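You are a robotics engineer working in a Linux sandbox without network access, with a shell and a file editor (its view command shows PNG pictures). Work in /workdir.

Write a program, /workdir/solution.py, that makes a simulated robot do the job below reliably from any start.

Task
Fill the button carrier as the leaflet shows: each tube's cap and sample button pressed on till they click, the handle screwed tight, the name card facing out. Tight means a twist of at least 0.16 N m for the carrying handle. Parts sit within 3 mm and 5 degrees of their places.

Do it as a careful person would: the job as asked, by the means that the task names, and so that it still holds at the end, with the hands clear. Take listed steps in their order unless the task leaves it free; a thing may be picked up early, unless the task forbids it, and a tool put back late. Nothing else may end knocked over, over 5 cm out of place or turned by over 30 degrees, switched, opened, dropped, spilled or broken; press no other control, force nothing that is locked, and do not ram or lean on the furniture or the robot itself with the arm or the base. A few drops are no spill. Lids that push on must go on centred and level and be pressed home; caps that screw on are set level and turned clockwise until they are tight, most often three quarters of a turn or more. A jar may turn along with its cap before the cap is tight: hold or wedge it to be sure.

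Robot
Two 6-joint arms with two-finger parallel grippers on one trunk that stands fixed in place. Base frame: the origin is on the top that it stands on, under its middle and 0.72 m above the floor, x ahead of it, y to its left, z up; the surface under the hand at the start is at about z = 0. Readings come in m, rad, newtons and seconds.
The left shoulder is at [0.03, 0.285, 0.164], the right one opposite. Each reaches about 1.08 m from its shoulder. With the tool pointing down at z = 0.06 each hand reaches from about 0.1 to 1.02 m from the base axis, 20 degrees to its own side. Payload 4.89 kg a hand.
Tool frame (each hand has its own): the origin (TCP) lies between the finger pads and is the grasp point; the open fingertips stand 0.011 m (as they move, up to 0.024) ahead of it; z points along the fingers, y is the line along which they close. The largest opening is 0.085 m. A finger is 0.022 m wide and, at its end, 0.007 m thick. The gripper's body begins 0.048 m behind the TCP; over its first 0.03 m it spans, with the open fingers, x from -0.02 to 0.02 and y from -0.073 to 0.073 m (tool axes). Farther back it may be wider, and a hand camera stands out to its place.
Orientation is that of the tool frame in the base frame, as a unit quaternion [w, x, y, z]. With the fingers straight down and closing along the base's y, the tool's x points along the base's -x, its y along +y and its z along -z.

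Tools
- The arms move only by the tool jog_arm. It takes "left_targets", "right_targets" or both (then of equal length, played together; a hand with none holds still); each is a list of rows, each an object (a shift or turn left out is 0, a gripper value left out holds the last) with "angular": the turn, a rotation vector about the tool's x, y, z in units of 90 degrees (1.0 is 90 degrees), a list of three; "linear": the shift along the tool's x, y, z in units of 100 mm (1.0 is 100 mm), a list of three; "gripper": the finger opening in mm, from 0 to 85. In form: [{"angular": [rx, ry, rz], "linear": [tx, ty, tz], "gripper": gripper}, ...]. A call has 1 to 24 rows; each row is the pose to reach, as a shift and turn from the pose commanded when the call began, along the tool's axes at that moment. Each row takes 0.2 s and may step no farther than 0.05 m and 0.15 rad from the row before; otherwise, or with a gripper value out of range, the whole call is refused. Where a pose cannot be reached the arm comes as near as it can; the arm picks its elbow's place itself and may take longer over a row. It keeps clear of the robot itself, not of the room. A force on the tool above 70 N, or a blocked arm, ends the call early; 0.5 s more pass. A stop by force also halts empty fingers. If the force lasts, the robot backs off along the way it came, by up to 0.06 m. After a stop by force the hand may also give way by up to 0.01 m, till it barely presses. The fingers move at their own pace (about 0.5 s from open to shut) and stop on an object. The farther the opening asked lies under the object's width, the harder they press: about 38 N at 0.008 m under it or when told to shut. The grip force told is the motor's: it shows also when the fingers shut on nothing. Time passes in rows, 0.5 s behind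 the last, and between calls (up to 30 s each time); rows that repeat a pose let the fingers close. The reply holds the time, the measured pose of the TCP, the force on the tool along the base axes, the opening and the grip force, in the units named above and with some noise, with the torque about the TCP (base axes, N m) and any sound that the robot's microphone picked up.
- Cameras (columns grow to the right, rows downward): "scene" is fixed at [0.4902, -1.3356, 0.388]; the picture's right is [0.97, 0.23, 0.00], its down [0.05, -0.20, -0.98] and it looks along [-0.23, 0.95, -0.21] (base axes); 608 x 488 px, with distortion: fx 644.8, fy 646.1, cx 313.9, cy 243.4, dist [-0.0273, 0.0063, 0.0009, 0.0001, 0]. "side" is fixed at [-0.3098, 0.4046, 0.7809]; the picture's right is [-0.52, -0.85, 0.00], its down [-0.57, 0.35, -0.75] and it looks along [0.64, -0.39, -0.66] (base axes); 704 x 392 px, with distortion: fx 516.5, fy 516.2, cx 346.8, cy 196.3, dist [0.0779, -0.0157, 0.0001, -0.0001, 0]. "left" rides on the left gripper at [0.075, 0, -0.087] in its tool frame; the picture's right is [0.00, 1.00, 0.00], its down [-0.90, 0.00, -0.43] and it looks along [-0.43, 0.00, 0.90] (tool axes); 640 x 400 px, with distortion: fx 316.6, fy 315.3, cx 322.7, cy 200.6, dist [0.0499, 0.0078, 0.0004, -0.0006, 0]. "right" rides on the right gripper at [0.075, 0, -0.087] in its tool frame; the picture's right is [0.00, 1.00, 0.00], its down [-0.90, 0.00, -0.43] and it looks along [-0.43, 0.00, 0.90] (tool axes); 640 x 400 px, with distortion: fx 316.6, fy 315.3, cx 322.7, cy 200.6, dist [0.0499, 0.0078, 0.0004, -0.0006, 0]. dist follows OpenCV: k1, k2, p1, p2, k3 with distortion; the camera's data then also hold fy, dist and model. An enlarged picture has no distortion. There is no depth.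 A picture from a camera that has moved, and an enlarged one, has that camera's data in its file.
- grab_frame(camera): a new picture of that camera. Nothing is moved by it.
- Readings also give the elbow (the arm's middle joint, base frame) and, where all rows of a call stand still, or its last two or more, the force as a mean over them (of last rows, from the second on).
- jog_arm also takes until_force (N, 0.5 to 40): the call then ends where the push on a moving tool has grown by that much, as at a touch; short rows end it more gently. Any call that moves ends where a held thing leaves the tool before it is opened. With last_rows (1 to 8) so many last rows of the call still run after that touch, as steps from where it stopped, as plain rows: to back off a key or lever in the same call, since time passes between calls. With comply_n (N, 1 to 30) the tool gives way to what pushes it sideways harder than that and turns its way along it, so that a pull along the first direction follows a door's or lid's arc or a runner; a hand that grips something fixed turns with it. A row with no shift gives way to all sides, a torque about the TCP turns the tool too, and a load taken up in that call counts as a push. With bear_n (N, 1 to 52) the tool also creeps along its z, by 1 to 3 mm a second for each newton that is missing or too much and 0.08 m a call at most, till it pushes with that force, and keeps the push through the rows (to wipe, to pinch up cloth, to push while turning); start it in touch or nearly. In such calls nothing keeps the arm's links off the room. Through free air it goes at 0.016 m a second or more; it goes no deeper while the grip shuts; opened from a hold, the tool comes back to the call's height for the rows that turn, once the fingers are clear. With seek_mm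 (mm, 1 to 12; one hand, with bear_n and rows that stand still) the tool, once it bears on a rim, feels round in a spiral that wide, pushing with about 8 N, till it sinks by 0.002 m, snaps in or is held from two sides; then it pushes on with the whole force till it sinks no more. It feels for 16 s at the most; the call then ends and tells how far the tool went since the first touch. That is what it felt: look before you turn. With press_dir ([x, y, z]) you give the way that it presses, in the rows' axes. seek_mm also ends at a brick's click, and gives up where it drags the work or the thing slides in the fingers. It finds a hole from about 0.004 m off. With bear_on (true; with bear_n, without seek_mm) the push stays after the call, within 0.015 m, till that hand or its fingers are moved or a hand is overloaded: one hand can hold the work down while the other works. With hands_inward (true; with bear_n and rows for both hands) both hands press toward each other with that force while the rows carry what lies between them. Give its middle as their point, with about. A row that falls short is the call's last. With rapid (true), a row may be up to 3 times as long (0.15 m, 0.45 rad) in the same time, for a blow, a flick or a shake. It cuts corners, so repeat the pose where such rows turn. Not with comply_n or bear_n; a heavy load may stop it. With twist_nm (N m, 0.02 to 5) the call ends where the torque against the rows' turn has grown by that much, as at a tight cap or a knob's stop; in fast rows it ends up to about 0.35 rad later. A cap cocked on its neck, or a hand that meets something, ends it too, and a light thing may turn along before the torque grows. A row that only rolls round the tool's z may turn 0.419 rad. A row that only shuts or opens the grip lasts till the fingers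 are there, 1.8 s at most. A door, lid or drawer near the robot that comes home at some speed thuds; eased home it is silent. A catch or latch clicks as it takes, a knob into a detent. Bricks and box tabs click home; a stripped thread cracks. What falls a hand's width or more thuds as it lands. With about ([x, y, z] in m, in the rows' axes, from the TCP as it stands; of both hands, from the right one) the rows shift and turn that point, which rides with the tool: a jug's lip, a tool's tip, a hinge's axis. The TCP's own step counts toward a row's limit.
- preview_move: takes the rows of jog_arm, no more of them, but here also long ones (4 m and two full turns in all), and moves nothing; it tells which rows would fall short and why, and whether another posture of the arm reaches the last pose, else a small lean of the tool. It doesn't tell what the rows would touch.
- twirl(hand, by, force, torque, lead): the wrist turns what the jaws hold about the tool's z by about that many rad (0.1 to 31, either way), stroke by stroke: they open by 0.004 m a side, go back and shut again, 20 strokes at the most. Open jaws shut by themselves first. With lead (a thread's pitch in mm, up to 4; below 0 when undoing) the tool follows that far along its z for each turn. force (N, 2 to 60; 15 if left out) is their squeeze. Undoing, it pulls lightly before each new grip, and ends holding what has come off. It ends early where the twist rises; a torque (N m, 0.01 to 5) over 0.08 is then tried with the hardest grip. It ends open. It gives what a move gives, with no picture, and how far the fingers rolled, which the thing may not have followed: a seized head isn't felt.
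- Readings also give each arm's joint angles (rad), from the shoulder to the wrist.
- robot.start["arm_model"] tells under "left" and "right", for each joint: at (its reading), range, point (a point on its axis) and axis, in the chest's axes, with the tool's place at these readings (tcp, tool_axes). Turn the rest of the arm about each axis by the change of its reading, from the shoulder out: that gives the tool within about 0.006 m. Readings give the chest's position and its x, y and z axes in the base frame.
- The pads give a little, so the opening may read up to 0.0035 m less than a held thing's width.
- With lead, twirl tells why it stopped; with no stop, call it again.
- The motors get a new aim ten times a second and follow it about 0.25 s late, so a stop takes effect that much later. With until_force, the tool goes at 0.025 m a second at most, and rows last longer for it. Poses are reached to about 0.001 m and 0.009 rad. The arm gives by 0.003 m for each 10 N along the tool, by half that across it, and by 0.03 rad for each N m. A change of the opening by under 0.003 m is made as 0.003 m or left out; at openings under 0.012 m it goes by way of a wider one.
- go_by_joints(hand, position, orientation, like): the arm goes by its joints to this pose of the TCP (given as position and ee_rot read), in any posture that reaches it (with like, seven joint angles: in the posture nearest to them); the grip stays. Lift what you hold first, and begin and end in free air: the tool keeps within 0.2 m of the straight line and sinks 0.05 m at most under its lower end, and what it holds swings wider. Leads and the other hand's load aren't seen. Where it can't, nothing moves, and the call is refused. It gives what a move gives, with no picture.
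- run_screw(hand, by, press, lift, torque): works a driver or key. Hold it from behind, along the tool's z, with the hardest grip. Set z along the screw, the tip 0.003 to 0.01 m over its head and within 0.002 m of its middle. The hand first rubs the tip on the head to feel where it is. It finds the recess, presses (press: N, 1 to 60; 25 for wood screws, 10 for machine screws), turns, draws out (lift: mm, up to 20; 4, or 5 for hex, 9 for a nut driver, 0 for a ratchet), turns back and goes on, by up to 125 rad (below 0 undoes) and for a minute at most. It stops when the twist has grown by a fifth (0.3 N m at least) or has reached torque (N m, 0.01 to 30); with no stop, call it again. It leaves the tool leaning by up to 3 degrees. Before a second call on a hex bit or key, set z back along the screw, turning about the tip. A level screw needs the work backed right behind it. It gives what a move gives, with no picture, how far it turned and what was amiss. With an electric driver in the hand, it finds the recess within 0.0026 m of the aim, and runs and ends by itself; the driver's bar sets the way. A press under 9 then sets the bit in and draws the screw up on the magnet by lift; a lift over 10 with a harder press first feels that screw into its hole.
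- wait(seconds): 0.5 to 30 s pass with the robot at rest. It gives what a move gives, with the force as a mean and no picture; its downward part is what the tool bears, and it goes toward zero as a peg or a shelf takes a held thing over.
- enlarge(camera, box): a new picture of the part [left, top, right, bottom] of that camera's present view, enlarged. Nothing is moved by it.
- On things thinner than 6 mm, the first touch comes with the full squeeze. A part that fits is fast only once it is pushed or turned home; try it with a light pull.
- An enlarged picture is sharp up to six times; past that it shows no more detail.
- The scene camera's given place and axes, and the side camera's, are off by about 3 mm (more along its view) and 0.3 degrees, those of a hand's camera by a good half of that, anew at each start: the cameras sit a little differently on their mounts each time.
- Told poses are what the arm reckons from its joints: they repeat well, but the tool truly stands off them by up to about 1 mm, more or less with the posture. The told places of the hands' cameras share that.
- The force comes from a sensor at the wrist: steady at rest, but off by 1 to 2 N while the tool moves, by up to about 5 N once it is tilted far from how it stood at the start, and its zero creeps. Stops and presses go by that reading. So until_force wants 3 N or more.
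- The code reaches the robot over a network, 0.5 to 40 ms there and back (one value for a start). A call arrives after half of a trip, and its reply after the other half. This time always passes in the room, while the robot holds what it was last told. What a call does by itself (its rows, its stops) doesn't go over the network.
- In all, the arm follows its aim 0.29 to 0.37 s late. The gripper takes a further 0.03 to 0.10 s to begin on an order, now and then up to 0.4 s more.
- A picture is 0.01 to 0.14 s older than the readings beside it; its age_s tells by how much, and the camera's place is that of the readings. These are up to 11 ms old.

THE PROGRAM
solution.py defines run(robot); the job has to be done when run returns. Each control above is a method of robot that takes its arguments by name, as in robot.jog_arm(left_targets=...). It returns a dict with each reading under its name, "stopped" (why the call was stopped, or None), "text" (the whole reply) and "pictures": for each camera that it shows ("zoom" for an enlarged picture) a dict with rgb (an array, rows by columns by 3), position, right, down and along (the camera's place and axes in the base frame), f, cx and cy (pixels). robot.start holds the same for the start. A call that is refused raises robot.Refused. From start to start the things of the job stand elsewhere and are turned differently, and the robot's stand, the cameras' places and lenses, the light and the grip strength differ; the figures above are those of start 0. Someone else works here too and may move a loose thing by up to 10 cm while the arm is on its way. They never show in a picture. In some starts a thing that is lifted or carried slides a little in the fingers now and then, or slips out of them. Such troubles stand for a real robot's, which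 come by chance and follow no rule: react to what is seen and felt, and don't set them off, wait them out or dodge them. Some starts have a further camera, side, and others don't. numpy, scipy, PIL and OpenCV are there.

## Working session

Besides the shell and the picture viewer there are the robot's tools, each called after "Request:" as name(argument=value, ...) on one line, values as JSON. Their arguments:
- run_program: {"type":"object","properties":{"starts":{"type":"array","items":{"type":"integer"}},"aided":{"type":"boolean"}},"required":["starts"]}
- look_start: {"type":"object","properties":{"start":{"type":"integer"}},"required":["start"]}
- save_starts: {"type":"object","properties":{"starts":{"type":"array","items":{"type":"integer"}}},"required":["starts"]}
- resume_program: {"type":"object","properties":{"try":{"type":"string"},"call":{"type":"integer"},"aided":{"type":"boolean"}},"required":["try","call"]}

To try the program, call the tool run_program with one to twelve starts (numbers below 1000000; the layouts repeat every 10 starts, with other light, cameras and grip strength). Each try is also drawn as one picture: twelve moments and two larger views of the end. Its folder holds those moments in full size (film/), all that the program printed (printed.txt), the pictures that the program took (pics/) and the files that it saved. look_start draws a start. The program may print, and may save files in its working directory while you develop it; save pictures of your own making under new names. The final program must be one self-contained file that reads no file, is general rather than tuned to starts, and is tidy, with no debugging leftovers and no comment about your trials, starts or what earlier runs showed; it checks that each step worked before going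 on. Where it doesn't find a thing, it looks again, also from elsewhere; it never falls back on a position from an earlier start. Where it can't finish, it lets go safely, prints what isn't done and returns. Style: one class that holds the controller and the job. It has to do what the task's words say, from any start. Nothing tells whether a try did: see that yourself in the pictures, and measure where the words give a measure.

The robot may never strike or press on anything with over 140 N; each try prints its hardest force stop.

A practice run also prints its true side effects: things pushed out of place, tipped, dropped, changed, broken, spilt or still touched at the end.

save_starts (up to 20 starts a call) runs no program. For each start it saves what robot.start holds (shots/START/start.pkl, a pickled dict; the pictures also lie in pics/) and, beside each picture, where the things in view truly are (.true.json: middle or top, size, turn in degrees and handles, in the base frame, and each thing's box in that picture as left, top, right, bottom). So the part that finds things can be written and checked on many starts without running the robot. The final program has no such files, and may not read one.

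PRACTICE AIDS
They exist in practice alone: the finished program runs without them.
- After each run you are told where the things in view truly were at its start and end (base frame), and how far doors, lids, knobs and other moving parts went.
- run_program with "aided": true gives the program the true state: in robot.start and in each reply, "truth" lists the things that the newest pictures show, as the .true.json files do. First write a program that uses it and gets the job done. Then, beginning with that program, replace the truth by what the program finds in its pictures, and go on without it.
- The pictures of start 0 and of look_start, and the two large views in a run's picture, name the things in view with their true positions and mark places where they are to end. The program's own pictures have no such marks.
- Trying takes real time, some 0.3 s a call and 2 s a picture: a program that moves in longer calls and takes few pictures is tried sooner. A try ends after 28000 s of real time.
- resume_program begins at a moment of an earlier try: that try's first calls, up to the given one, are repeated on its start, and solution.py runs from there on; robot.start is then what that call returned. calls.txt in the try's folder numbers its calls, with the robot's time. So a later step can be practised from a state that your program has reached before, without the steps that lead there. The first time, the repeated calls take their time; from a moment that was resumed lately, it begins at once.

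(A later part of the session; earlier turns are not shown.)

View /workdir/v/a.png

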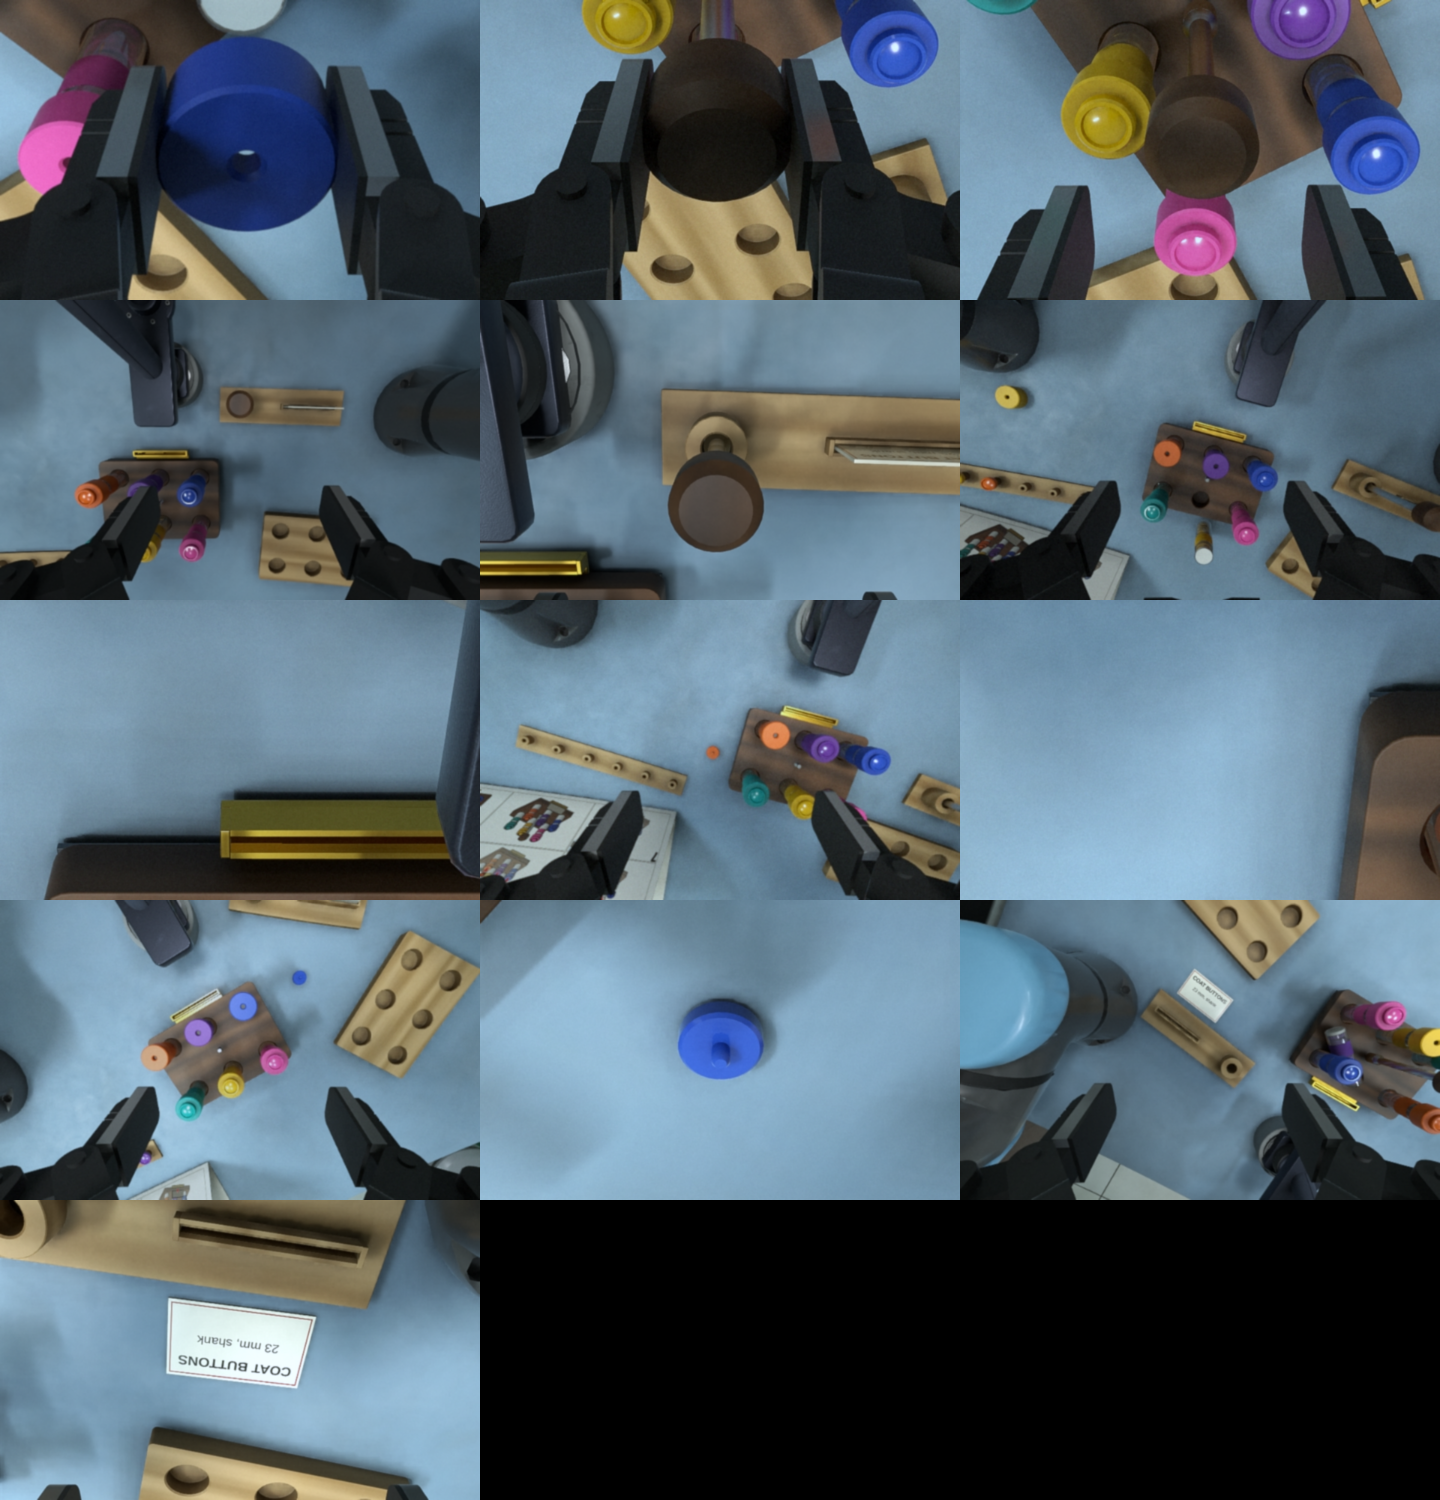

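```bash
cd /workdir && ls && cat mk.sh && wc -l src/*.py && cat src/00_head.py src/10_geom.py src/20_view.py
```

```text
base0.py
bound.pkl
d1.txt
d2.txt
d8.py
dev.py
devlog.py
dry.py
dryc.py
exp1.py
exp2.py
exp3.py
exp_collect.py
fail4.pkl
fail8.pkl
lib.py
meas.py
mk.sh
mont.py
pics
runs
rv.py
shots
solution.py
src
src_v1
start0
t1.py
t10.py
t11.py
t12.py
t13.py
t14.py
t15.py
t16.py
t17.py
t18.py
t19.py
t2.py
t20.py
t21.py
t22.py
t23.py
t24.py
t25.py
t26.py
t27.py
t28.py
t29.py
t3.py
t30.py
t31.py
t32.py
t33.py
t4.py
t5.py
t6.py
t7.py
t8.py
t9.py
v
x.py
#!/bin/bash
# mk.sh dev [run part] | final
cd /workdir
if [ "$1" = final ]; then cat src/*.py > solution.py; else cat src/*.py devlog.py > solution.py; [ -n "$2" ] && echo "RESUME=('$2','$3')" >> solution.py; fi
[ -n "$4" ] && cat $4 >> solution.py
python3 -c "import solution"
   12 src/00_head.py
  217 src/10_geom.py
  223 src/20_view.py
  177 src/30_find.py
   84 src/40_parts.py
  288 src/50_motion.py
  464 src/60_job.py
 1465 total
"""Fills the button carrier as its leaflet shows."""
import itertools
from types import SimpleNamespace

import cv2
import numpy as np
from numpy.linalg import norm
from scipy.ndimage import uniform_filter1d
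from scipy.optimize import least_squares, linear_sum_assignment
from scipy.sparse import coo_matrix
from scipy.sparse.csgraph import dijkstra
from scipy.spatial.transform import Rotation

# ---------------------------------------------------------------- geometry

X, Y, Z = np.eye(3)
DOWN = np.diag([-1.0, 1.0, -1.0])


def turn(axis, angle):
    return Rotation.from_rotvec(np.multiply(axis, angle)).as_matrix()


def unit(v):
    return v / np.maximum(norm(v, axis=-1, keepdims=True), 1e-12)


def wrap(angle):
    return (angle + np.pi) % (2 * np.pi) - np.pi


def at(p, z):
    """The point over p at the height z."""
    return np.array([p[0], p[1], z])


def pointing_down(yaw, tilt=0.0):
    """Tool axes: fingers down, then tilted about the line they close along."""
    return turn(Z, yaw) @ DOWN @ turn(Y, tilt)


def solid(centre, half=(0, 0, 0), radius=0.0, rounding=0.0, axes=np.eye(3)):
    """A box that is widened sideways by radius and all round by rounding."""
    return np.r_[centre, half, radius, rounding, np.ravel(axes)]


def upright(p, radius, top, foot=0.0):
    return solid(at(p, (top + foot) / 2), (0, 0, (top - foot) / 2), radius)


def capsule(a, b, radius):
    a, b = np.asarray(a, float), np.asarray(b, float)
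    z = unit(b - a)
    x = unit(np.cross(z, [0.31, 0.53, 0.79]))
    return solid((a + b) / 2, (0, 0, norm(b - a) / 2), 0, radius, np.c_[x, np.cross(z, x), z])


def distance_to(points, solids):
    """Distance of each point to the nearest of the solids."""
    best = np.full(points.shape[:-1], 9.0)
    for s in solids:
        d = np.abs((points - s[:3]) @ s[8:].reshape(3, 3)) - s[3:6]
        side = np.hypot(np.maximum(d[..., 0], 0), np.maximum(d[..., 1], 0)) - s[6]
        best = np.minimum(best, np.hypot(np.maximum(side, 0), np.maximum(d[..., 2], 0)) - s[7])
    return best


# ---------------------------------------------------------------- the arms

SHOULDER_Z, UPPER_ARM, FOREARM, WRIST_OUT, WRIST_ON, TOOL_LENGTH = 0.164, 0.425, 0.392, 0.134, 0.1, 0.242
FOOT = np.array([0.06, -0.42, 0.0])
MIRROR = {"right": np.array([1.0, 1.0, 1.0]), "left": np.array([1.0, -1.0, 1.0])}
JOINT_LOW = np.array([-2.9, -1.55, 0.3, -1.05, 0.3, -2.98])
JOINT_HIGH = np.array([2.9, 1.85, 2.8, 4.6, 2.84, 2.98])
CAMERA_AT = np.array([0.075, 0.0, -0.087])
SIGHT = np.array([-0.259, 0.0, 0.966])
HANDS = ("left", "right")
OTHER = {"left": "right", "right": "left"}
LEVER = np.array([0.7, 0.7, 0.5, 0.3, 0.25, 0.1])
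PARKED = np.array([[swing, -0.35, 1.45, 1.1, np.pi / 2, 0] for swing in (0.3, 0, -0.3, -0.6, -1.1, -1.7, -2.3, 0.7)]
                  + [[swing, -0.05, 0.55, 0.5, np.pi / 2, 0] for swing in (1.3, 1.6, 1.9, 2.2)])
POST = [upright((0, 0), 0.052, 0.085), solid((-0.025, 0, 0.097), (0.096, 0.03, 0.012)),
        capsule((-0.008, 0, 0.11), (-0.19, 0, 0.86), 0.022), solid((-0.13, 0, 0.87), (0.07, 0.06, 0.04))]
FEET = [capsule(FOOT * m + 0.052 * Z, FOOT * m + 0.058 * Z, 0.106) for m in MIRROR.values()]


def arm_axes(q0):
    zero = np.zeros_like(q0)
    return np.stack([np.cos(q0), np.sin(q0), zero], -1), np.stack([-np.sin(q0), np.cos(q0), zero], -1)


def forward(hand, q):
    """TCP, tool axes and the links (end, end, radius) for rows of joint angles."""
    q = np.atleast_2d(q)
    ahead, out = arm_axes(q[:, 0])
    c = q.T[:, :, None]
    shoulder = FOOT + SHOULDER_Z * Z + 0 * ahead
    elbow = shoulder + UPPER_ARM * (np.cos(c[1]) * Z + np.sin(c[1]) * ahead)
    wrist1 = elbow + FOREARM * (np.cos(c[1] + c[2]) * Z + np.sin(c[1] + c[2]) * ahead)
    pitch = c[1] + c[2] - c[3]
    link = np.cos(pitch) * ahead - np.sin(pitch) * Z
    wrist2 = wrist1 + WRIST_OUT * out
    wrist3 = wrist2 + WRIST_ON * link
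    z = np.cos(c[4]) * out - np.sin(c[4]) * (np.cos(pitch) * Z + np.sin(pitch) * ahead)
    x = -np.cos(c[5]) * link - np.sin(c[5]) * np.cross(z, link)
    m = MIRROR[hand]
    links = [(shoulder - 0.15 * Z, shoulder + 0.01 * Z, 0.062),
             (shoulder + 0.04 * out, shoulder + 0.158 * out, 0.06),
             (shoulder + 0.138 * out, elbow + 0.138 * out, 0.052),
             (elbow + 0.027 * out, elbow + 0.15 * out, 0.06),
             (elbow + 0.007 * out, wrist1 + 0.007 * out, 0.042),
             (wrist1 - 0.015 * out, wrist2, 0.043),
             (wrist2 - 0.015 * link, wrist3, 0.043),
             (wrist3 - 0.02 * z, wrist3 + 0.11 * z, 0.043)]
    axes = np.stack([x * m, np.cross(z * m, x * m), z * m], -1)
    return (wrist3 + TOOL_LENGTH * z) * m, axes, [(a * m, b * m, r) for a, b, r in links]


def inverse(hand, tcp, axes):
    """Joint angles (elbow up) for rows of poses; NaN where there are none."""
    m = MIRROR[hand]
    axes = np.reshape(axes, (-1, 3, 3))
    x, z = axes[:, :, 0] * m, axes[:, :, 2] * m
    wrist3 = np.atleast_2d(tcp) * m - TOOL_LENGTH * z - FOOT - SHOULDER_Z * Z
    x, z = x + 0 * wrist3, z + 0 * wrist3
    reach = np.hypot(wrist3[:, 0], wrist3[:, 1])
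    q0 = wrap(np.arctan2(wrist3[:, 1], wrist3[:, 0]) - np.arcsin(np.minimum(WRIST_OUT / reach, 1)))
    ahead, out = arm_axes(q0)
    q4 = np.arccos(np.clip((z * out).sum(1), -1, 1))
    pitch = np.arctan2(-(z * ahead).sum(1), -z[:, 2])
    link = np.cos(pitch)[:, None] * ahead - np.sin(pitch)[:, None] * Z
    wrist1 = wrist3 - WRIST_ON * link
    far, high = (wrist1 * ahead).sum(1), wrist1[:, 2]
    bend = (far ** 2 + high ** 2 - UPPER_ARM ** 2 - FOREARM ** 2) / (2 * UPPER_ARM * FOREARM)
    q2 = np.arccos(np.clip(bend, -1, 1))
    q1 = np.arctan2(far, high) - np.arctan2(FOREARM * np.sin(q2), UPPER_ARM + FOREARM * np.cos(q2))
    q5 = np.arctan2(-(x * np.cross(z, link)).sum(1), -(x * link).sum(1))
    q = np.c_[q0, q1, q2, q1 + q2 - pitch, q4, q5]
    q[~joints_allowed(q) | (reach < WRIST_OUT + 0.03)] = np.nan
    return q


def joints_allowed(q):
    return np.all((q > JOINT_LOW) & (q < JOINT_HIGH), axis=-1)


def tip_of(width):
    """How far the fingertips stand ahead of the TCP at this opening."""
    return np.sqrt(0.057 ** 2 - (width / 2 - 0.006) ** 2) - 0.0327


def gripper_balls(width):
    """The gripper as balls (x, y, z, radius) in the tool frame."""
    tip, half = tip_of(width), width / 2
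    knuckle = np.array([half + 0.022, tip - 0.054])
    crank = np.array([0.056 + 0.12 * width, -0.064 - 0.3 * width])
    balls = [(0, 0, -0.066, 0.022), (0, 0, -0.118, 0.04), (0.083, 0, -0.1, 0.023),
             (0.056, 0, -0.115, 0.014), (-0.042, 0, -0.094, 0.02), (-0.042, 0, -0.112, 0.02)]
    for s in (-1, 1):
        balls += [(0, s * 0.021, -0.084, 0.023), (0, s * (half + 0.012), tip - 0.054, 0.013)]
        for x in (-0.006, 0.006):
            balls += [(x, s * (half + r), tip - d, r) for d, r in ((0.005, 0.005), (0.015, 0.0055), (0.026, 0.006), (0.037, 0.007))]
            balls += [(x, s * y, z, 0.008) for y, z in np.linspace(knuckle, crank, 5)]
    return np.array(balls)


def link_balls(links, spacing=0.04):
    """Links as balls: centres (rows, balls, 3) and radii."""
    centres, radii = [], []
    for a, b, r in links:
        t = np.linspace(0, 1, int(norm(b[0] - a[0]) / spacing) + 2)
        centres.append(a[:, None] + (b - a)[:, None] * t[:, None])
        radii += [r] * len(t)
    return np.concatenate(centres, 1), np.array(radii)


def link_distance(points, link):
    a, b, r = link
    along = (b - a)[:, None]
    t = np.clip(((points - a[:, None]) * along).sum(-1) / (along ** 2).sum(-1), 0, 1)
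    return norm(points - a[:, None] - t[..., None] * along, axis=-1) - r


def arm_solids(hand, q):
    tcp, axes, links = forward(hand, q)
    tcp, axes = tcp[0], axes[0]
    return [capsule(a[0], b[0], r) for a, b, r in links] + [
        solid(tcp + axes @ [0, 0, -0.05], (0.02, 0.07, 0.075), axes=axes),
        solid(tcp + axes @ [0.022, 0, -0.105], (0.08, 0.04, 0.025), axes=axes)]


def eased(count):
    """Fractions of a move that begins and ends gently."""
    t = np.arange(1, count + 1) / count
    return t * t * (3 - 2 * t)


def cheapest_way(points, cost, first, last):
    """The cells that lead through a lattice from first to last at the least cost per length; None if there are none."""
    cells = np.pad(np.arange(cost.size).reshape(cost.shape), 1, constant_values=-1)
    a = np.tile(np.arange(cost.size), 5)
    b = np.concatenate([np.roll(cells, step, (0, 1, 2))[1:-1, 1:-1, 1:-1].ravel()
                        for step in ((1, 0, 0), (0, 1, 0), (0, 0, 1), (1, 1, 0), (1, -1, 0))])
    first, last = np.ravel_multi_index(np.transpose([first, last]), cost.shape)
    weight = (norm(points.reshape(-1, 3)[a] - points.reshape(-1, 3)[b], axis=1) + 1e-4) * (cost.flat[a] + cost.flat[b])
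    good = (b >= 0) & np.isfinite(weight)
    total, before = dijkstra(coo_matrix((weight[good], (a[good], b[good])), (cost.size, cost.size)).tocsr(), False, first, True)
    if not np.isfinite(total[last]):
        return None
    way = [last]
    while way[-1] != first:
        way.append(before[way[-1]])
    return np.unravel_index(way[::-1], cost.shape)


def resampled(rows, lengths, fractions):
    """Rows at these fractions of a way whose steps have these lengths."""
    marks = np.r_[0, np.cumsum(lengths + 1e-9)]
    return np.stack([np.interp(fractions * marks[-1], marks, column) for column in rows.T], 1)


def paced(way):
    """Evenly timed rows along a way of places and turned angles, its corners rounded and taken slowly."""
    lengths = norm(np.diff(way * [1, 1, 1, 0.1], axis=0), axis=1)
    fine = resampled(way, lengths, np.linspace(0, 1, int(lengths.sum() / 0.002) + 3))
    steps = np.diff(uniform_filter1d(np.pad(fine, ((5, 5), (0, 0)), "edge"), 11, axis=0, mode="nearest"), axis=0)
    bends = norm(np.gradient(unit(steps * [1, 1, 1, 0.1]), axis=0), axis=1)
    times = np.max([norm(steps[:, :3], axis=1) / 0.022, np.abs(steps[:, 3]) / 0.1, bends / 0.6], 0)
    return resampled(way[0] + np.vstack([np.zeros(4), np.cumsum(steps, 0)]), times, eased(int(1.2 * times.sum()) + 2))

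# ---------------------------------------------------------------- pictures

TABLE_TINT = np.array([0.79, 1.0, 1.14])
# For each colour: its hue, how far the hue may be off, and its least saturation.
COLOURS = {"pink": (322, 30, 0.25), "purple": (264, 22, 0.25), "blue": (228, 12, 0.4),
           "teal": (174, 19, 0.38), "yellow": (54, 13, 0.47), "orange": (21, 12, 0.48)}


def make_view(picture, gains=np.ones(3)):
    """A picture with its camera as told."""
    rgb = cv2.GaussianBlur(np.float32(np.asarray(picture["rgb"]) * gains / 255), (0, 0), 0.7)
    lens = np.array([[picture["f"], 0, picture["cx"]], [0, picture.get("fy", picture["f"]), picture["cy"]], [0, 0, 1]])
    return SimpleNamespace(rgb=rgb, lens=lens, dist=np.array(picture.get("dist", np.zeros(5)), float),
                           eye=np.array(picture["position"], float),
                           axes=np.array([picture["right"], picture["down"], picture["along"]], float).T)


def corrected(view, correction):
    """The view with its camera shifted and turned in its own axes."""
    return SimpleNamespace(**dict(vars(view), eye=view.eye + view.axes @ correction[:3], axes=view.axes @ turn(correction[3:], 1)))


def project(view, points):
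    c = (np.asarray(points, float) - view.eye) @ view.axes
    x, y = np.moveaxis(c[..., :2] / np.maximum(c[..., 2:], 1e-3), -1, 0)
    k1, k2, p1, p2, k3 = view.dist
    r2 = np.minimum(x * x + y * y, 3)
    radial = 1 + r2 * (k1 + r2 * (k2 + r2 * k3))
    u = x * radial + 2 * p1 * x * y + p2 * (r2 + 2 * x * x)
    v = y * radial + 2 * p2 * x * y + p1 * (r2 + 2 * y * y)
    return np.stack([u, v], -1) * np.diag(view.lens)[:2] + view.lens[:2, 2]


def in_picture(view, points, border=2):
    pixels, size = project(view, points), np.array(view.rgb.shape[1::-1])
    return np.all((pixels >= border) & (pixels <= size - 1 - border), axis=-1)


def sample(view, points):
    """The colours that the view shows at these points; black outside the picture."""
    pixels = np.float32(np.clip(project(view, points), -9, 9999))
    grid = pixels.reshape(-1, pixels.shape[-2], 2)
    return cv2.remap(view.rgb, grid[..., 0], grid[..., 1], cv2.INTER_LINEAR).reshape(pixels.shape[:-1] + (3,))


def grid_on(centre, half, step, axes=np.eye(3)):
    """Points of a plane, rows along its first axis and columns along its second."""
    a, b = (np.arange(-h, h + step / 2, step) for h in np.broadcast_to(half, 2))
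    return centre + a[:, None, None] * axes[:, 0] + b[:, None] * axes[:, 1]


def white_balance(views):
    """Gains that give the table, which fills most of what lies before the robot, its usual tint."""
    rgb = np.vstack([sample(view, grid_on(0.2 * X, (0.2, 0.5), 0.005)).reshape(-1, 3) for view in views])
    tints = rgb[rgb[:, 1] > 0.2] / rgb[rgb[:, 1] > 0.2, 1:2]
    tint = np.median(tints, axis=0)
    for spread in (0.2, 0.12, 0.08):
        tint = np.median(tints[norm(tints - tint, axis=1) < spread], axis=0)
    return TABLE_TINT / tint


def hsv(rgb):
    return np.moveaxis(cv2.cvtColor(rgb.reshape(-1, 1, 3), cv2.COLOR_RGB2HSV).reshape(rgb.shape), -1, 0)


def hue_near(hue, middle, spread):
    return np.abs((hue - middle + 180) % 360 - 180) < spread


def is_coloured(rgb, colour):
    hue, saturation, value = hsv(rgb)
    middle, spread, least = COLOURS[colour]
    return hue_near(hue, middle, spread) & (saturation > least) & (value > 0.1)


def is_table(rgb):
    hue, saturation, value = hsv(rgb)
    return hue_near(hue, 204, 14) & (saturation > 0.18) & (saturation < 0.46) & (value > 0.2)


def is_light_wood(rgb):
    hue, saturation, value = hsv(rgb)
    return hue_near(hue, 42, 8) & (saturation > 0.2) & (saturation < 0.5) & (value > 0.15)


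def is_dark_wood(rgb):
    hue, saturation, value = hsv(rgb)
    return hue_near(hue, 12, 22) & (saturation > 0.08) & (saturation < 0.56) & (value > 0.08) & (value < 0.7)


def is_white(rgb):
    hue, saturation, value = hsv(rgb)
    return (saturation < 0.17) & (value > 0.42)


def is_paper(rgb):
    hue, saturation, value = hsv(rgb)
    return (saturation < 0.17) & (value > 0.25)


def whiteness(rgb):
    return 1.7 * rgb.min(-1) - 0.7 * rgb.max(-1)


def patch(x, y, half, border):
    """A pattern that takes the mean within a rectangle less the mean of its border."""
    beyond = np.maximum(np.abs(x) - half[0], np.abs(y) - half[1])
    inside, around = beyond <= 0, (beyond > 0) & (beyond <= border)
    return inside / inside.sum() - around / around.sum()


def best_match(view, layers, centre, half, size, step, yaws, axes=np.eye(3)):
    """The best score, place and yaw of a thing that reaches size from its middle, within half of centre.

    Each layer is a height, a function that rates colours, and the thing's pattern at that height.
    """
    cells = grid_on(np.zeros(3), step * np.ceil(size / step), step)
    points = grid_on(centre, np.add(half, size), step, axes)
    rated = [np.float32(rate(sample(view, points + height * axes[:, 2]))) for height, rate, _ in layers]
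    found = []
    for yaw in yaws:
        x, y, _ = np.moveaxis(cells @ turn(Z, yaw), -1, 0)
        score = sum(cv2.matchTemplate(r, np.float32(layer[2](x, y)), cv2.TM_CCORR) for r, layer in zip(rated, layers))
        row, column = np.array(np.unravel_index(score.argmax(), score.shape)) + len(cells) // 2
        found.append((score.max(), points[row, column], yaw))
    return max(found, key=lambda f: f[0])


# ---------------------------------------------------------------- fitting outlines

# Each of these rates, for lines of colours that run from inside a thing to outside, where its edge is.

def black_edge(lines):
    return np.gradient(np.sqrt(lines.max(-1)), axis=1)


def white_edge(lines):
    return -np.gradient(np.sqrt(np.maximum(whiteness(lines), 0) + 0.05), axis=1)


def colour_edge(lines):
    root = np.sqrt(lines + 0.01)
    bright = root.mean(-1, keepdims=True)
    return norm(np.gradient(np.concatenate([root / bright, 0.5 * np.log(bright)], -1), axis=1), axis=-1)


def scan_across(view, outline, edge, reach, count=33):
    """Lines across an outline: their directions, the steps along them, and the edge's strength (about 1 at best) there."""
    points, outward, tangent = outline
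    across = unit(np.cross(points - view.eye, tangent))
    across *= np.sign((across * outward).sum(1))[:, None]
    steps = np.linspace(-reach, reach, count)
    lines = points[:, None] + across[:, None] * steps[:, None]
    strength = edge(np.mean([sample(view, lines + s * tangent[:, None]) for s in np.linspace(-0.0006, 0.0006, 5)], 0))
    strength = np.maximum(strength, 0) * in_picture(view, lines).all(1)[:, None]
    return across, steps, strength / max(np.percentile(strength.max(1), 70), 1e-6)


def best_shift(view, outline, edge, reach, axes):
    """The shift along the first two axes that lays the outline on the most edges, and how much it stands out."""
    across, steps, strength = scan_across(view, outline, edge, 1.5 * reach, 61)
    shifts = grid_on(np.zeros(3), reach, reach / 20, axes).reshape(-1, 3)
    cells = np.rint((shifts @ across.T - steps[0]) / (steps[1] - steps[0])).astype(int)
    score = np.minimum(strength, 0.6)[np.arange(len(across)), cells].mean(1)
    return shifts[score.argmax()], score.max() / max(np.median(score), 1e-6)


def find_edges(view, outline, edge, reach):
    """For each point of an outline: the plane through the camera in which its edge lies, and a weight."""
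    across, steps, strength = scan_across(view, outline, edge, reach)
    peak, top = strength.argmax(1), strength.max(1)
    share = np.maximum(strength - 0.6 * top[:, None], 0) * (np.abs(np.arange(len(steps)) - peak[:, None]) < 9) + 1e-12
    found = outline[0] + across * (share @ steps / share.sum(1))[:, None]
    weight = (peak > 0) * (peak < len(steps) - 1) * np.minimum(top / 0.5, 1) ** 2
    return unit(np.cross(found - view.eye, outline[2])) @ view.axes, weight


def fit_outlines(scene, guess, edge, reaches, pull=0.0):
    """Fits scene(values) -> [(view, outline), ...] to the pictures; gives the values and the share of edges that agree."""
    values = guess = np.asarray(guess, float)
    for reach in reaches:
        edges = [find_edges(view, outline, edge, reach) for view, outline in scene(values)]
        weights = np.concatenate([weight for _, weight in edges])

        def misses(v):
            return np.concatenate([((outline[0] - view.eye) @ view.axes * planes).sum(1)
                                   for (view, outline), (planes, _) in zip(scene(v), edges)])

        values = values + least_squares(lambda d: np.r_[misses(values + d) * weights, (values + d - guess) * pull], 0 * values,
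                                        loss="cauchy", f_scale=max(reach / 8, 0.0002), x_scale=0.001, gtol=None, max_nfev=15).x
    return values, np.mean((np.abs(misses(values)) < 0.0006) & (weights > 0.2))


def round_outline(view, centre, radius, wall=0.0, axes=np.eye(3), count=60):
    """Points, outward directions and tangents of a cylinder: its rim, or its foot where the wall faces the camera."""
    angles = np.linspace(0, 2 * np.pi, count, endpoint=False)
    outward = np.c_[np.cos(angles), np.sin(angles)] @ axes[:, :2].T
    facing = outward @ (view.eye - centre) > radius
    return centre + radius * outward - wall * facing[:, None] * axes[:, 2], outward, np.cross(axes[:, 2], outward)


def box_outline(centre, axes, half, runs):
    """The same for a rectangle; runs gives for its +x, +y, -x and -y side where along it the points lie."""
    sides = zip((X, Y, -X, -Y), (Y, X, Y, X), runs)
    rows = [(out * np.r_[half, 0] + s * along, out, along) for out, along, run in sides for s in run]
    points, outward, tangent = np.array(rows).transpose(1, 0, 2) @ axes.T
    return centre + points, outward, tangent


def box_silhouette(eye, half):
    """The same for a box as seen from eye, all in the box's own axes."""
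    rows, e = [], np.eye(3)
    for (i, k), a, b in itertools.product(itertools.combinations(range(3), 2), (-1, 1), (-1, 1)):
        if (a * eye[i] > half[i]) != (b * eye[k] > half[k]):
            out, along = a * e[i] + b * e[k], 3 - i - k
            run = np.linspace(-1, 1, 8 + int(300 * half[along])) * max(half[along] - 0.002, 0.0002)
            rows += [(out * half + s * e[along], out, e[along]) for s in run]
    return np.array(rows).transpose(1, 0, 2)


def joined(outlines):
    return [np.concatenate(each) for each in zip(*outlines)]
```

```bash
cd /workdir && cat src/30_find.py
```

```text
# ---------------------------------------------------------------- finding the things

CARRIER_HALF, CARRIER_TOP = np.array([0.072, 0.1]), 0.03
HOLES = np.array([(0.042 * row, 0.068 * column, 0) for row in (1, -1) for column in (1, 0, -1)])
CARD_HALF, CARD_TOP = np.array([0.001, 0.042, 0.025]), 0.058
PLATE_HALF, PLATE_AT, PLATE_TOP = (0.03, 0.105), -0.045, 0.008
LEAFLET_HALF, LEAFLET_LEAN = np.array([0.15, 0.212, 0.002]), np.radians(30)
PLAN_AT, PLAN_SCALE = np.array([0.046, -0.136, 0.0]), 0.427
# Round parts: radius, height, the height of the top at the start, and the rings that show in a picture.
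# A ring is its radius, its depth under the top, and how far its wall goes down from there.
ROUND = {
    "tube": SimpleNamespace(radius=0.0145, height=0.095, top=0.1, rings=[(0.0132, 0.0021, 0.0036), (0.0132, 0.0021, 0)]),
    "cap": SimpleNamespace(radius=0.0185, height=0.019, top=0.019, rings=[(0.018, 0.001, 0.017)]),
    "button": SimpleNamespace(radius=0.0115, height=0.013, top=0.024, rings=[(0.0113, 0.001, 0.0037), (0.0089, 0, 0)]),
    "handle": SimpleNamespace(radius=0.016, height=0.141, top=0.148, rings=[(0.016, 0.004, 0.006)])}


def finger_outline(tcp, axes, width):
    half, tip = width / 2, tip_of(width)
    rows = []
    for s in (-1, 1):
        rows += [((x, s * half, tip), Z, X) for x in np.linspace(-0.005, 0.005, 8)]
        rows += [((-0.011, s * half, tip - z), -X, Z) for z in np.linspace(0.006, 0.022, 8)]
        rows += [((0.0095, s * (half + y), tip - 0.0015), Z, Y) for y in np.linspace(0.0015, 0.0055, 8)]
    points, outward, tangent = np.array(rows).transpose(1, 0, 2) @ axes.T
    return tcp + points, outward, tangent


def ring_share(mask, inner, outer):
    """For each cell: the share of the ring around it, given in cells, that lies in the mask."""
    n = int(outer)
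    r = np.hypot(*np.mgrid[-n:n + 1, -n:n + 1])
    ring = np.float32((r >= inner) & (r <= outer))
    return cv2.filter2D(np.float32(mask), -1, ring / ring.sum(), borderType=cv2.BORDER_CONSTANT)


def is_part(rgb, kind, colour):
    return is_white(rgb) if kind == "tube" else is_dark_wood(rgb) if kind == "handle" else is_coloured(rgb, colour)


def find_round(view, kind, colour, top, half):
    """Places near top (the middle of its top face) where such a round part shows, the likeliest first."""
    shape = ROUND[kind]
    step, below = shape.radius / 9, np.dot(shape.rings[0], [0, 1, 0.5]) * Z
    points = grid_on(top - below, np.add(half, 2 * shape.radius), step)
    rgb = sample(view, points)
    mask = is_part(rgb, kind, colour)
    score = (ring_share(mask, 6.5, 8) if kind == "cap" else ring_share(mask, 0, 7.5)) - 2 * ring_share(mask | ~in_picture(view, points), 13, 16)
    if kind in ("cap", "button") and top[2] < 0.03:
        score *= np.minimum(ring_share(is_table(rgb) | is_light_wood(rgb), 13, 16) / 0.45, 1)
    score[:17], score[-17:], score[:, :17], score[:, -17:] = 0, 0, 0, 0
    found = []
    while score.max() > 0.55 and len(found) < 12:
        around = norm(points - points.reshape(-1, 3)[score.argmax()], axis=-1) < 2 * shape.radius
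        found.append(points[around & (score > 0.85 * score.max())].mean(0) + below)
        score[around] = 0
    return found


def fit_round(view, kind, top, axes=np.eye(3), reach=0.005):
    """The middle of a round part's top face, from its outline; None if the outline isn't there."""
    def scene(v):
        return [(view, joined([round_outline(view, top + axes @ [v[0], v[1], -depth], radius + v[2], wall, axes)
                               for radius, depth, wall in ROUND[kind].rings]))]

    shift, clarity = best_shift(*scene(np.zeros(3))[0], colour_edge, reach, axes)
    narrow = max(0.0012, 2.5 * norm(top - view.eye) / view.lens[0, 0])
    v, share = fit_outlines(scene, shift @ axes, colour_edge, (narrow, narrow), pull=[0, 0, 2])
    fit_round.last = v, share, clarity
    return top + axes @ [v[0], v[1], 0] if clarity > 1.6 and share > 0.5 else None


def label_votes(view, top):
    """How much of each colour the side of a tube shows."""
    toward = unit((view.eye - top) * [1, 1, 0])
    side = np.array([turn(Z, a) @ toward for a in np.linspace(-0.7, 0.7, 7)])
    points = top + 0.0145 * side - np.linspace(0.02, 0.042, 12)[:, None, None] * Z
    slant = norm((view.eye - top)[:2]) / (view.eye - top)[2]
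    return np.array([is_coloured(sample(view, points), colour).mean() for colour in COLOURS]) * (0.12 < slant < 0.9)


def carrier_outline(view, place):
    axes = turn(Z, place[2])
    long, short = np.linspace(-0.085, 0.085, 60), np.linspace(-0.058, 0.058, 40)
    rim = box_outline(at(place, CARRIER_TOP - 0.0006), axes, CARRIER_HALF, (long, short, long[np.abs(long) > 0.055], short))
    return joined([rim] + [round_outline(view, at(place, CARRIER_TOP) + axes @ hole, 0.0163, count=30) for hole in HOLES])


def fit_carrier(view, place, reach=0.006):
    """The carrier's x, y and yaw, with its card holder on its -x side; None if it isn't near place."""
    place = place + best_shift(view, carrier_outline(view, place), colour_edge, reach, np.eye(3))[0]
    narrow = max(0.0012, 2 * norm(at(place, CARRIER_TOP) - view.eye) / view.lens[0, 0])
    place, share = fit_outlines(lambda v: [(view, carrier_outline(view, v))], place, colour_edge, (2 * narrow, narrow, narrow))
    clarity = best_shift(view, carrier_outline(view, place), colour_edge, 0.006, np.eye(3))[1]
    fit_carrier.last = share, clarity
    return place if clarity > 1.45 else None


def find_carrier(view, near, half):
    layer = CARRIER_TOP, lambda rgb: 1.0 * is_dark_wood(rgb) - is_table(rgb), lambda x, y: patch(x, y, CARRIER_HALF, 0.012)
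    _, middle, yaw = best_match(view, [layer], at(near, 0), half, 0.14, 0.003, np.radians(np.arange(-90, 90, 3)))
    place = fit_carrier(view, at(middle, yaw))
    if place is None:
        return None
    axes = turn(Z, place[2])
    brass = [1 - is_table(sample(view, grid_on(at(place, 0.02) + s * 0.083 * axes[:, 0], (0.003, 0.04), 0.002, axes))).mean() for s in (-1, 1)]
    return place + [0, 0, np.pi * (brass[1] > brass[0] + 0.4)]


def find_leaflet(view):
    """The middle of the leaflet's lower edge and its axes (up the sheet, to its left, out of it), or None."""
    def foot(x, y):
        sheet = (x > 0) & (x < 0.012) & (np.abs(y) < LEAFLET_HALF[1])
        table = (x > -0.015) & (x < 0.012) & (np.abs(y) < LEAFLET_HALF[1] + 0.015) & ~sheet
        return sheet / sheet.sum() - table / table.sum()

    layer = 0.002, lambda rgb: 1.0 * is_paper(rgb) - is_table(rgb), foot
    score, middle, yaw = best_match(view, [layer], np.array([0.38, -0.3, 0]), (0.15, 0.25), 0.23, 0.003, np.radians(np.arange(-40, 41)))
    return (middle, turn(Z, yaw) @ turn(Y, LEAFLET_LEAN - np.pi / 2)) if score > 1.2 else None


def read_plan(view, middle, axes):
    """The colour of each hole, from the leaflet's drawing of the carrier from above; None if it can't be read."""
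    layer = 0.0, lambda rgb: ~is_paper(rgb) | (rgb.max(-1) < 0.3), lambda x, y: patch(x, y, PLAN_SCALE * CARRIER_HALF, 0.006)
    score, middle, yaw = best_match(view, [layer], middle, 0.03, 0.06, 0.001, np.radians(np.arange(-4, 5, 2)), axes)
    spots = np.array([grid_on(middle + PLAN_SCALE * axes @ turn(Z, yaw) @ hole, 0.005, 0.001, axes) for hole in HOLES])
    rgb = sample(view, spots)
    votes = np.array([is_coloured(rgb, colour).mean((1, 2)) for colour in COLOURS]).T
    holes, colours = linear_sum_assignment(-votes)
    read_plan.last = score, votes
    return [list(COLOURS)[i] for i in colours] if score > 0.5 and votes[holes, colours].min() > 0.2 else None


def find_wall(view):
    """How far the table is seen to go to the left, where a wall stands."""
    points = grid_on(np.array([0.35, 0.6, 0]), (0.12, 0.3), 0.004)
    table = is_table(sample(view, points)).mean(0) > 0.5
    return points[0, np.cumsum(2 * table - 1).argmax(), 1]


def find_card(view, near, half):
    """The middle of the card's top edge and its axes (across, along and up), with the handle's cup on its -y side; or None."""
    plate = PLATE_TOP, is_light_wood, lambda x, y: patch(x, y - PLATE_AT, PLATE_HALF, 0.008)
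    edge = CARD_TOP, whiteness, lambda x, y: 2 * patch(x, y, (0.0012, CARD_HALF[1]), 0.004)
    score, middle, yaw = best_match(view, [plate, edge], at(near, 0), half, 0.17, 0.0015, np.radians(np.arange(0, 360, 3)))
    find_card.last = score
    return (at(middle, CARD_TOP), turn(Z, yaw)) if score > 0.6 else None


def fit_card(view, top, axes):
    """The same more exactly, from the outline of the card's upper part."""
    half = CARD_HALF * [1, 1, 0.7]
    outline = box_silhouette((view.eye - top) @ axes + half[2] * Z, half)
    outline = outline[:, outline[0, :, 2] > 0.001 - half[2]]
    outline[0, :, 2] -= half[2]

    def scene(v):
        points, outward, tangent = outline @ (turn(Z, v[2]) @ axes).T
        return [(view, (top + axes @ at(v, 0) + points, outward, tangent))]

    v = np.zeros(3)
    for reach in (0.004, 0.012):
        v = v + best_shift(*scene(v)[0], white_edge, reach, axes)[0] @ axes
        v, share = fit_outlines(scene, v, white_edge, (0.003, 0.0015, 0.0012))
    fit_card.last = v, share
    return (top + axes @ at(v, 0), turn(Z, v[2]) @ axes) if share > 0.6 else None


def shows_print(view, top, axes):
    """Whether the face of the card that is turned to the camera has writing on it."""
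    face = top - 0.016 * axes[:, 2] + np.sign((view.eye - top) @ axes[:, 0]) * CARD_HALF[0] * axes[:, 0]
    shade = sample(view, grid_on(face, (0.032, 0.008), 0.0004, axes[:, 1:])).mean(-1)
    paper = cv2.morphologyEx(shade, cv2.MORPH_CLOSE, np.ones((15, 1)))
    shows_print.last = np.mean(shade < 0.8 * paper)
    return np.mean(shade < 0.8 * paper) > 0.04
```

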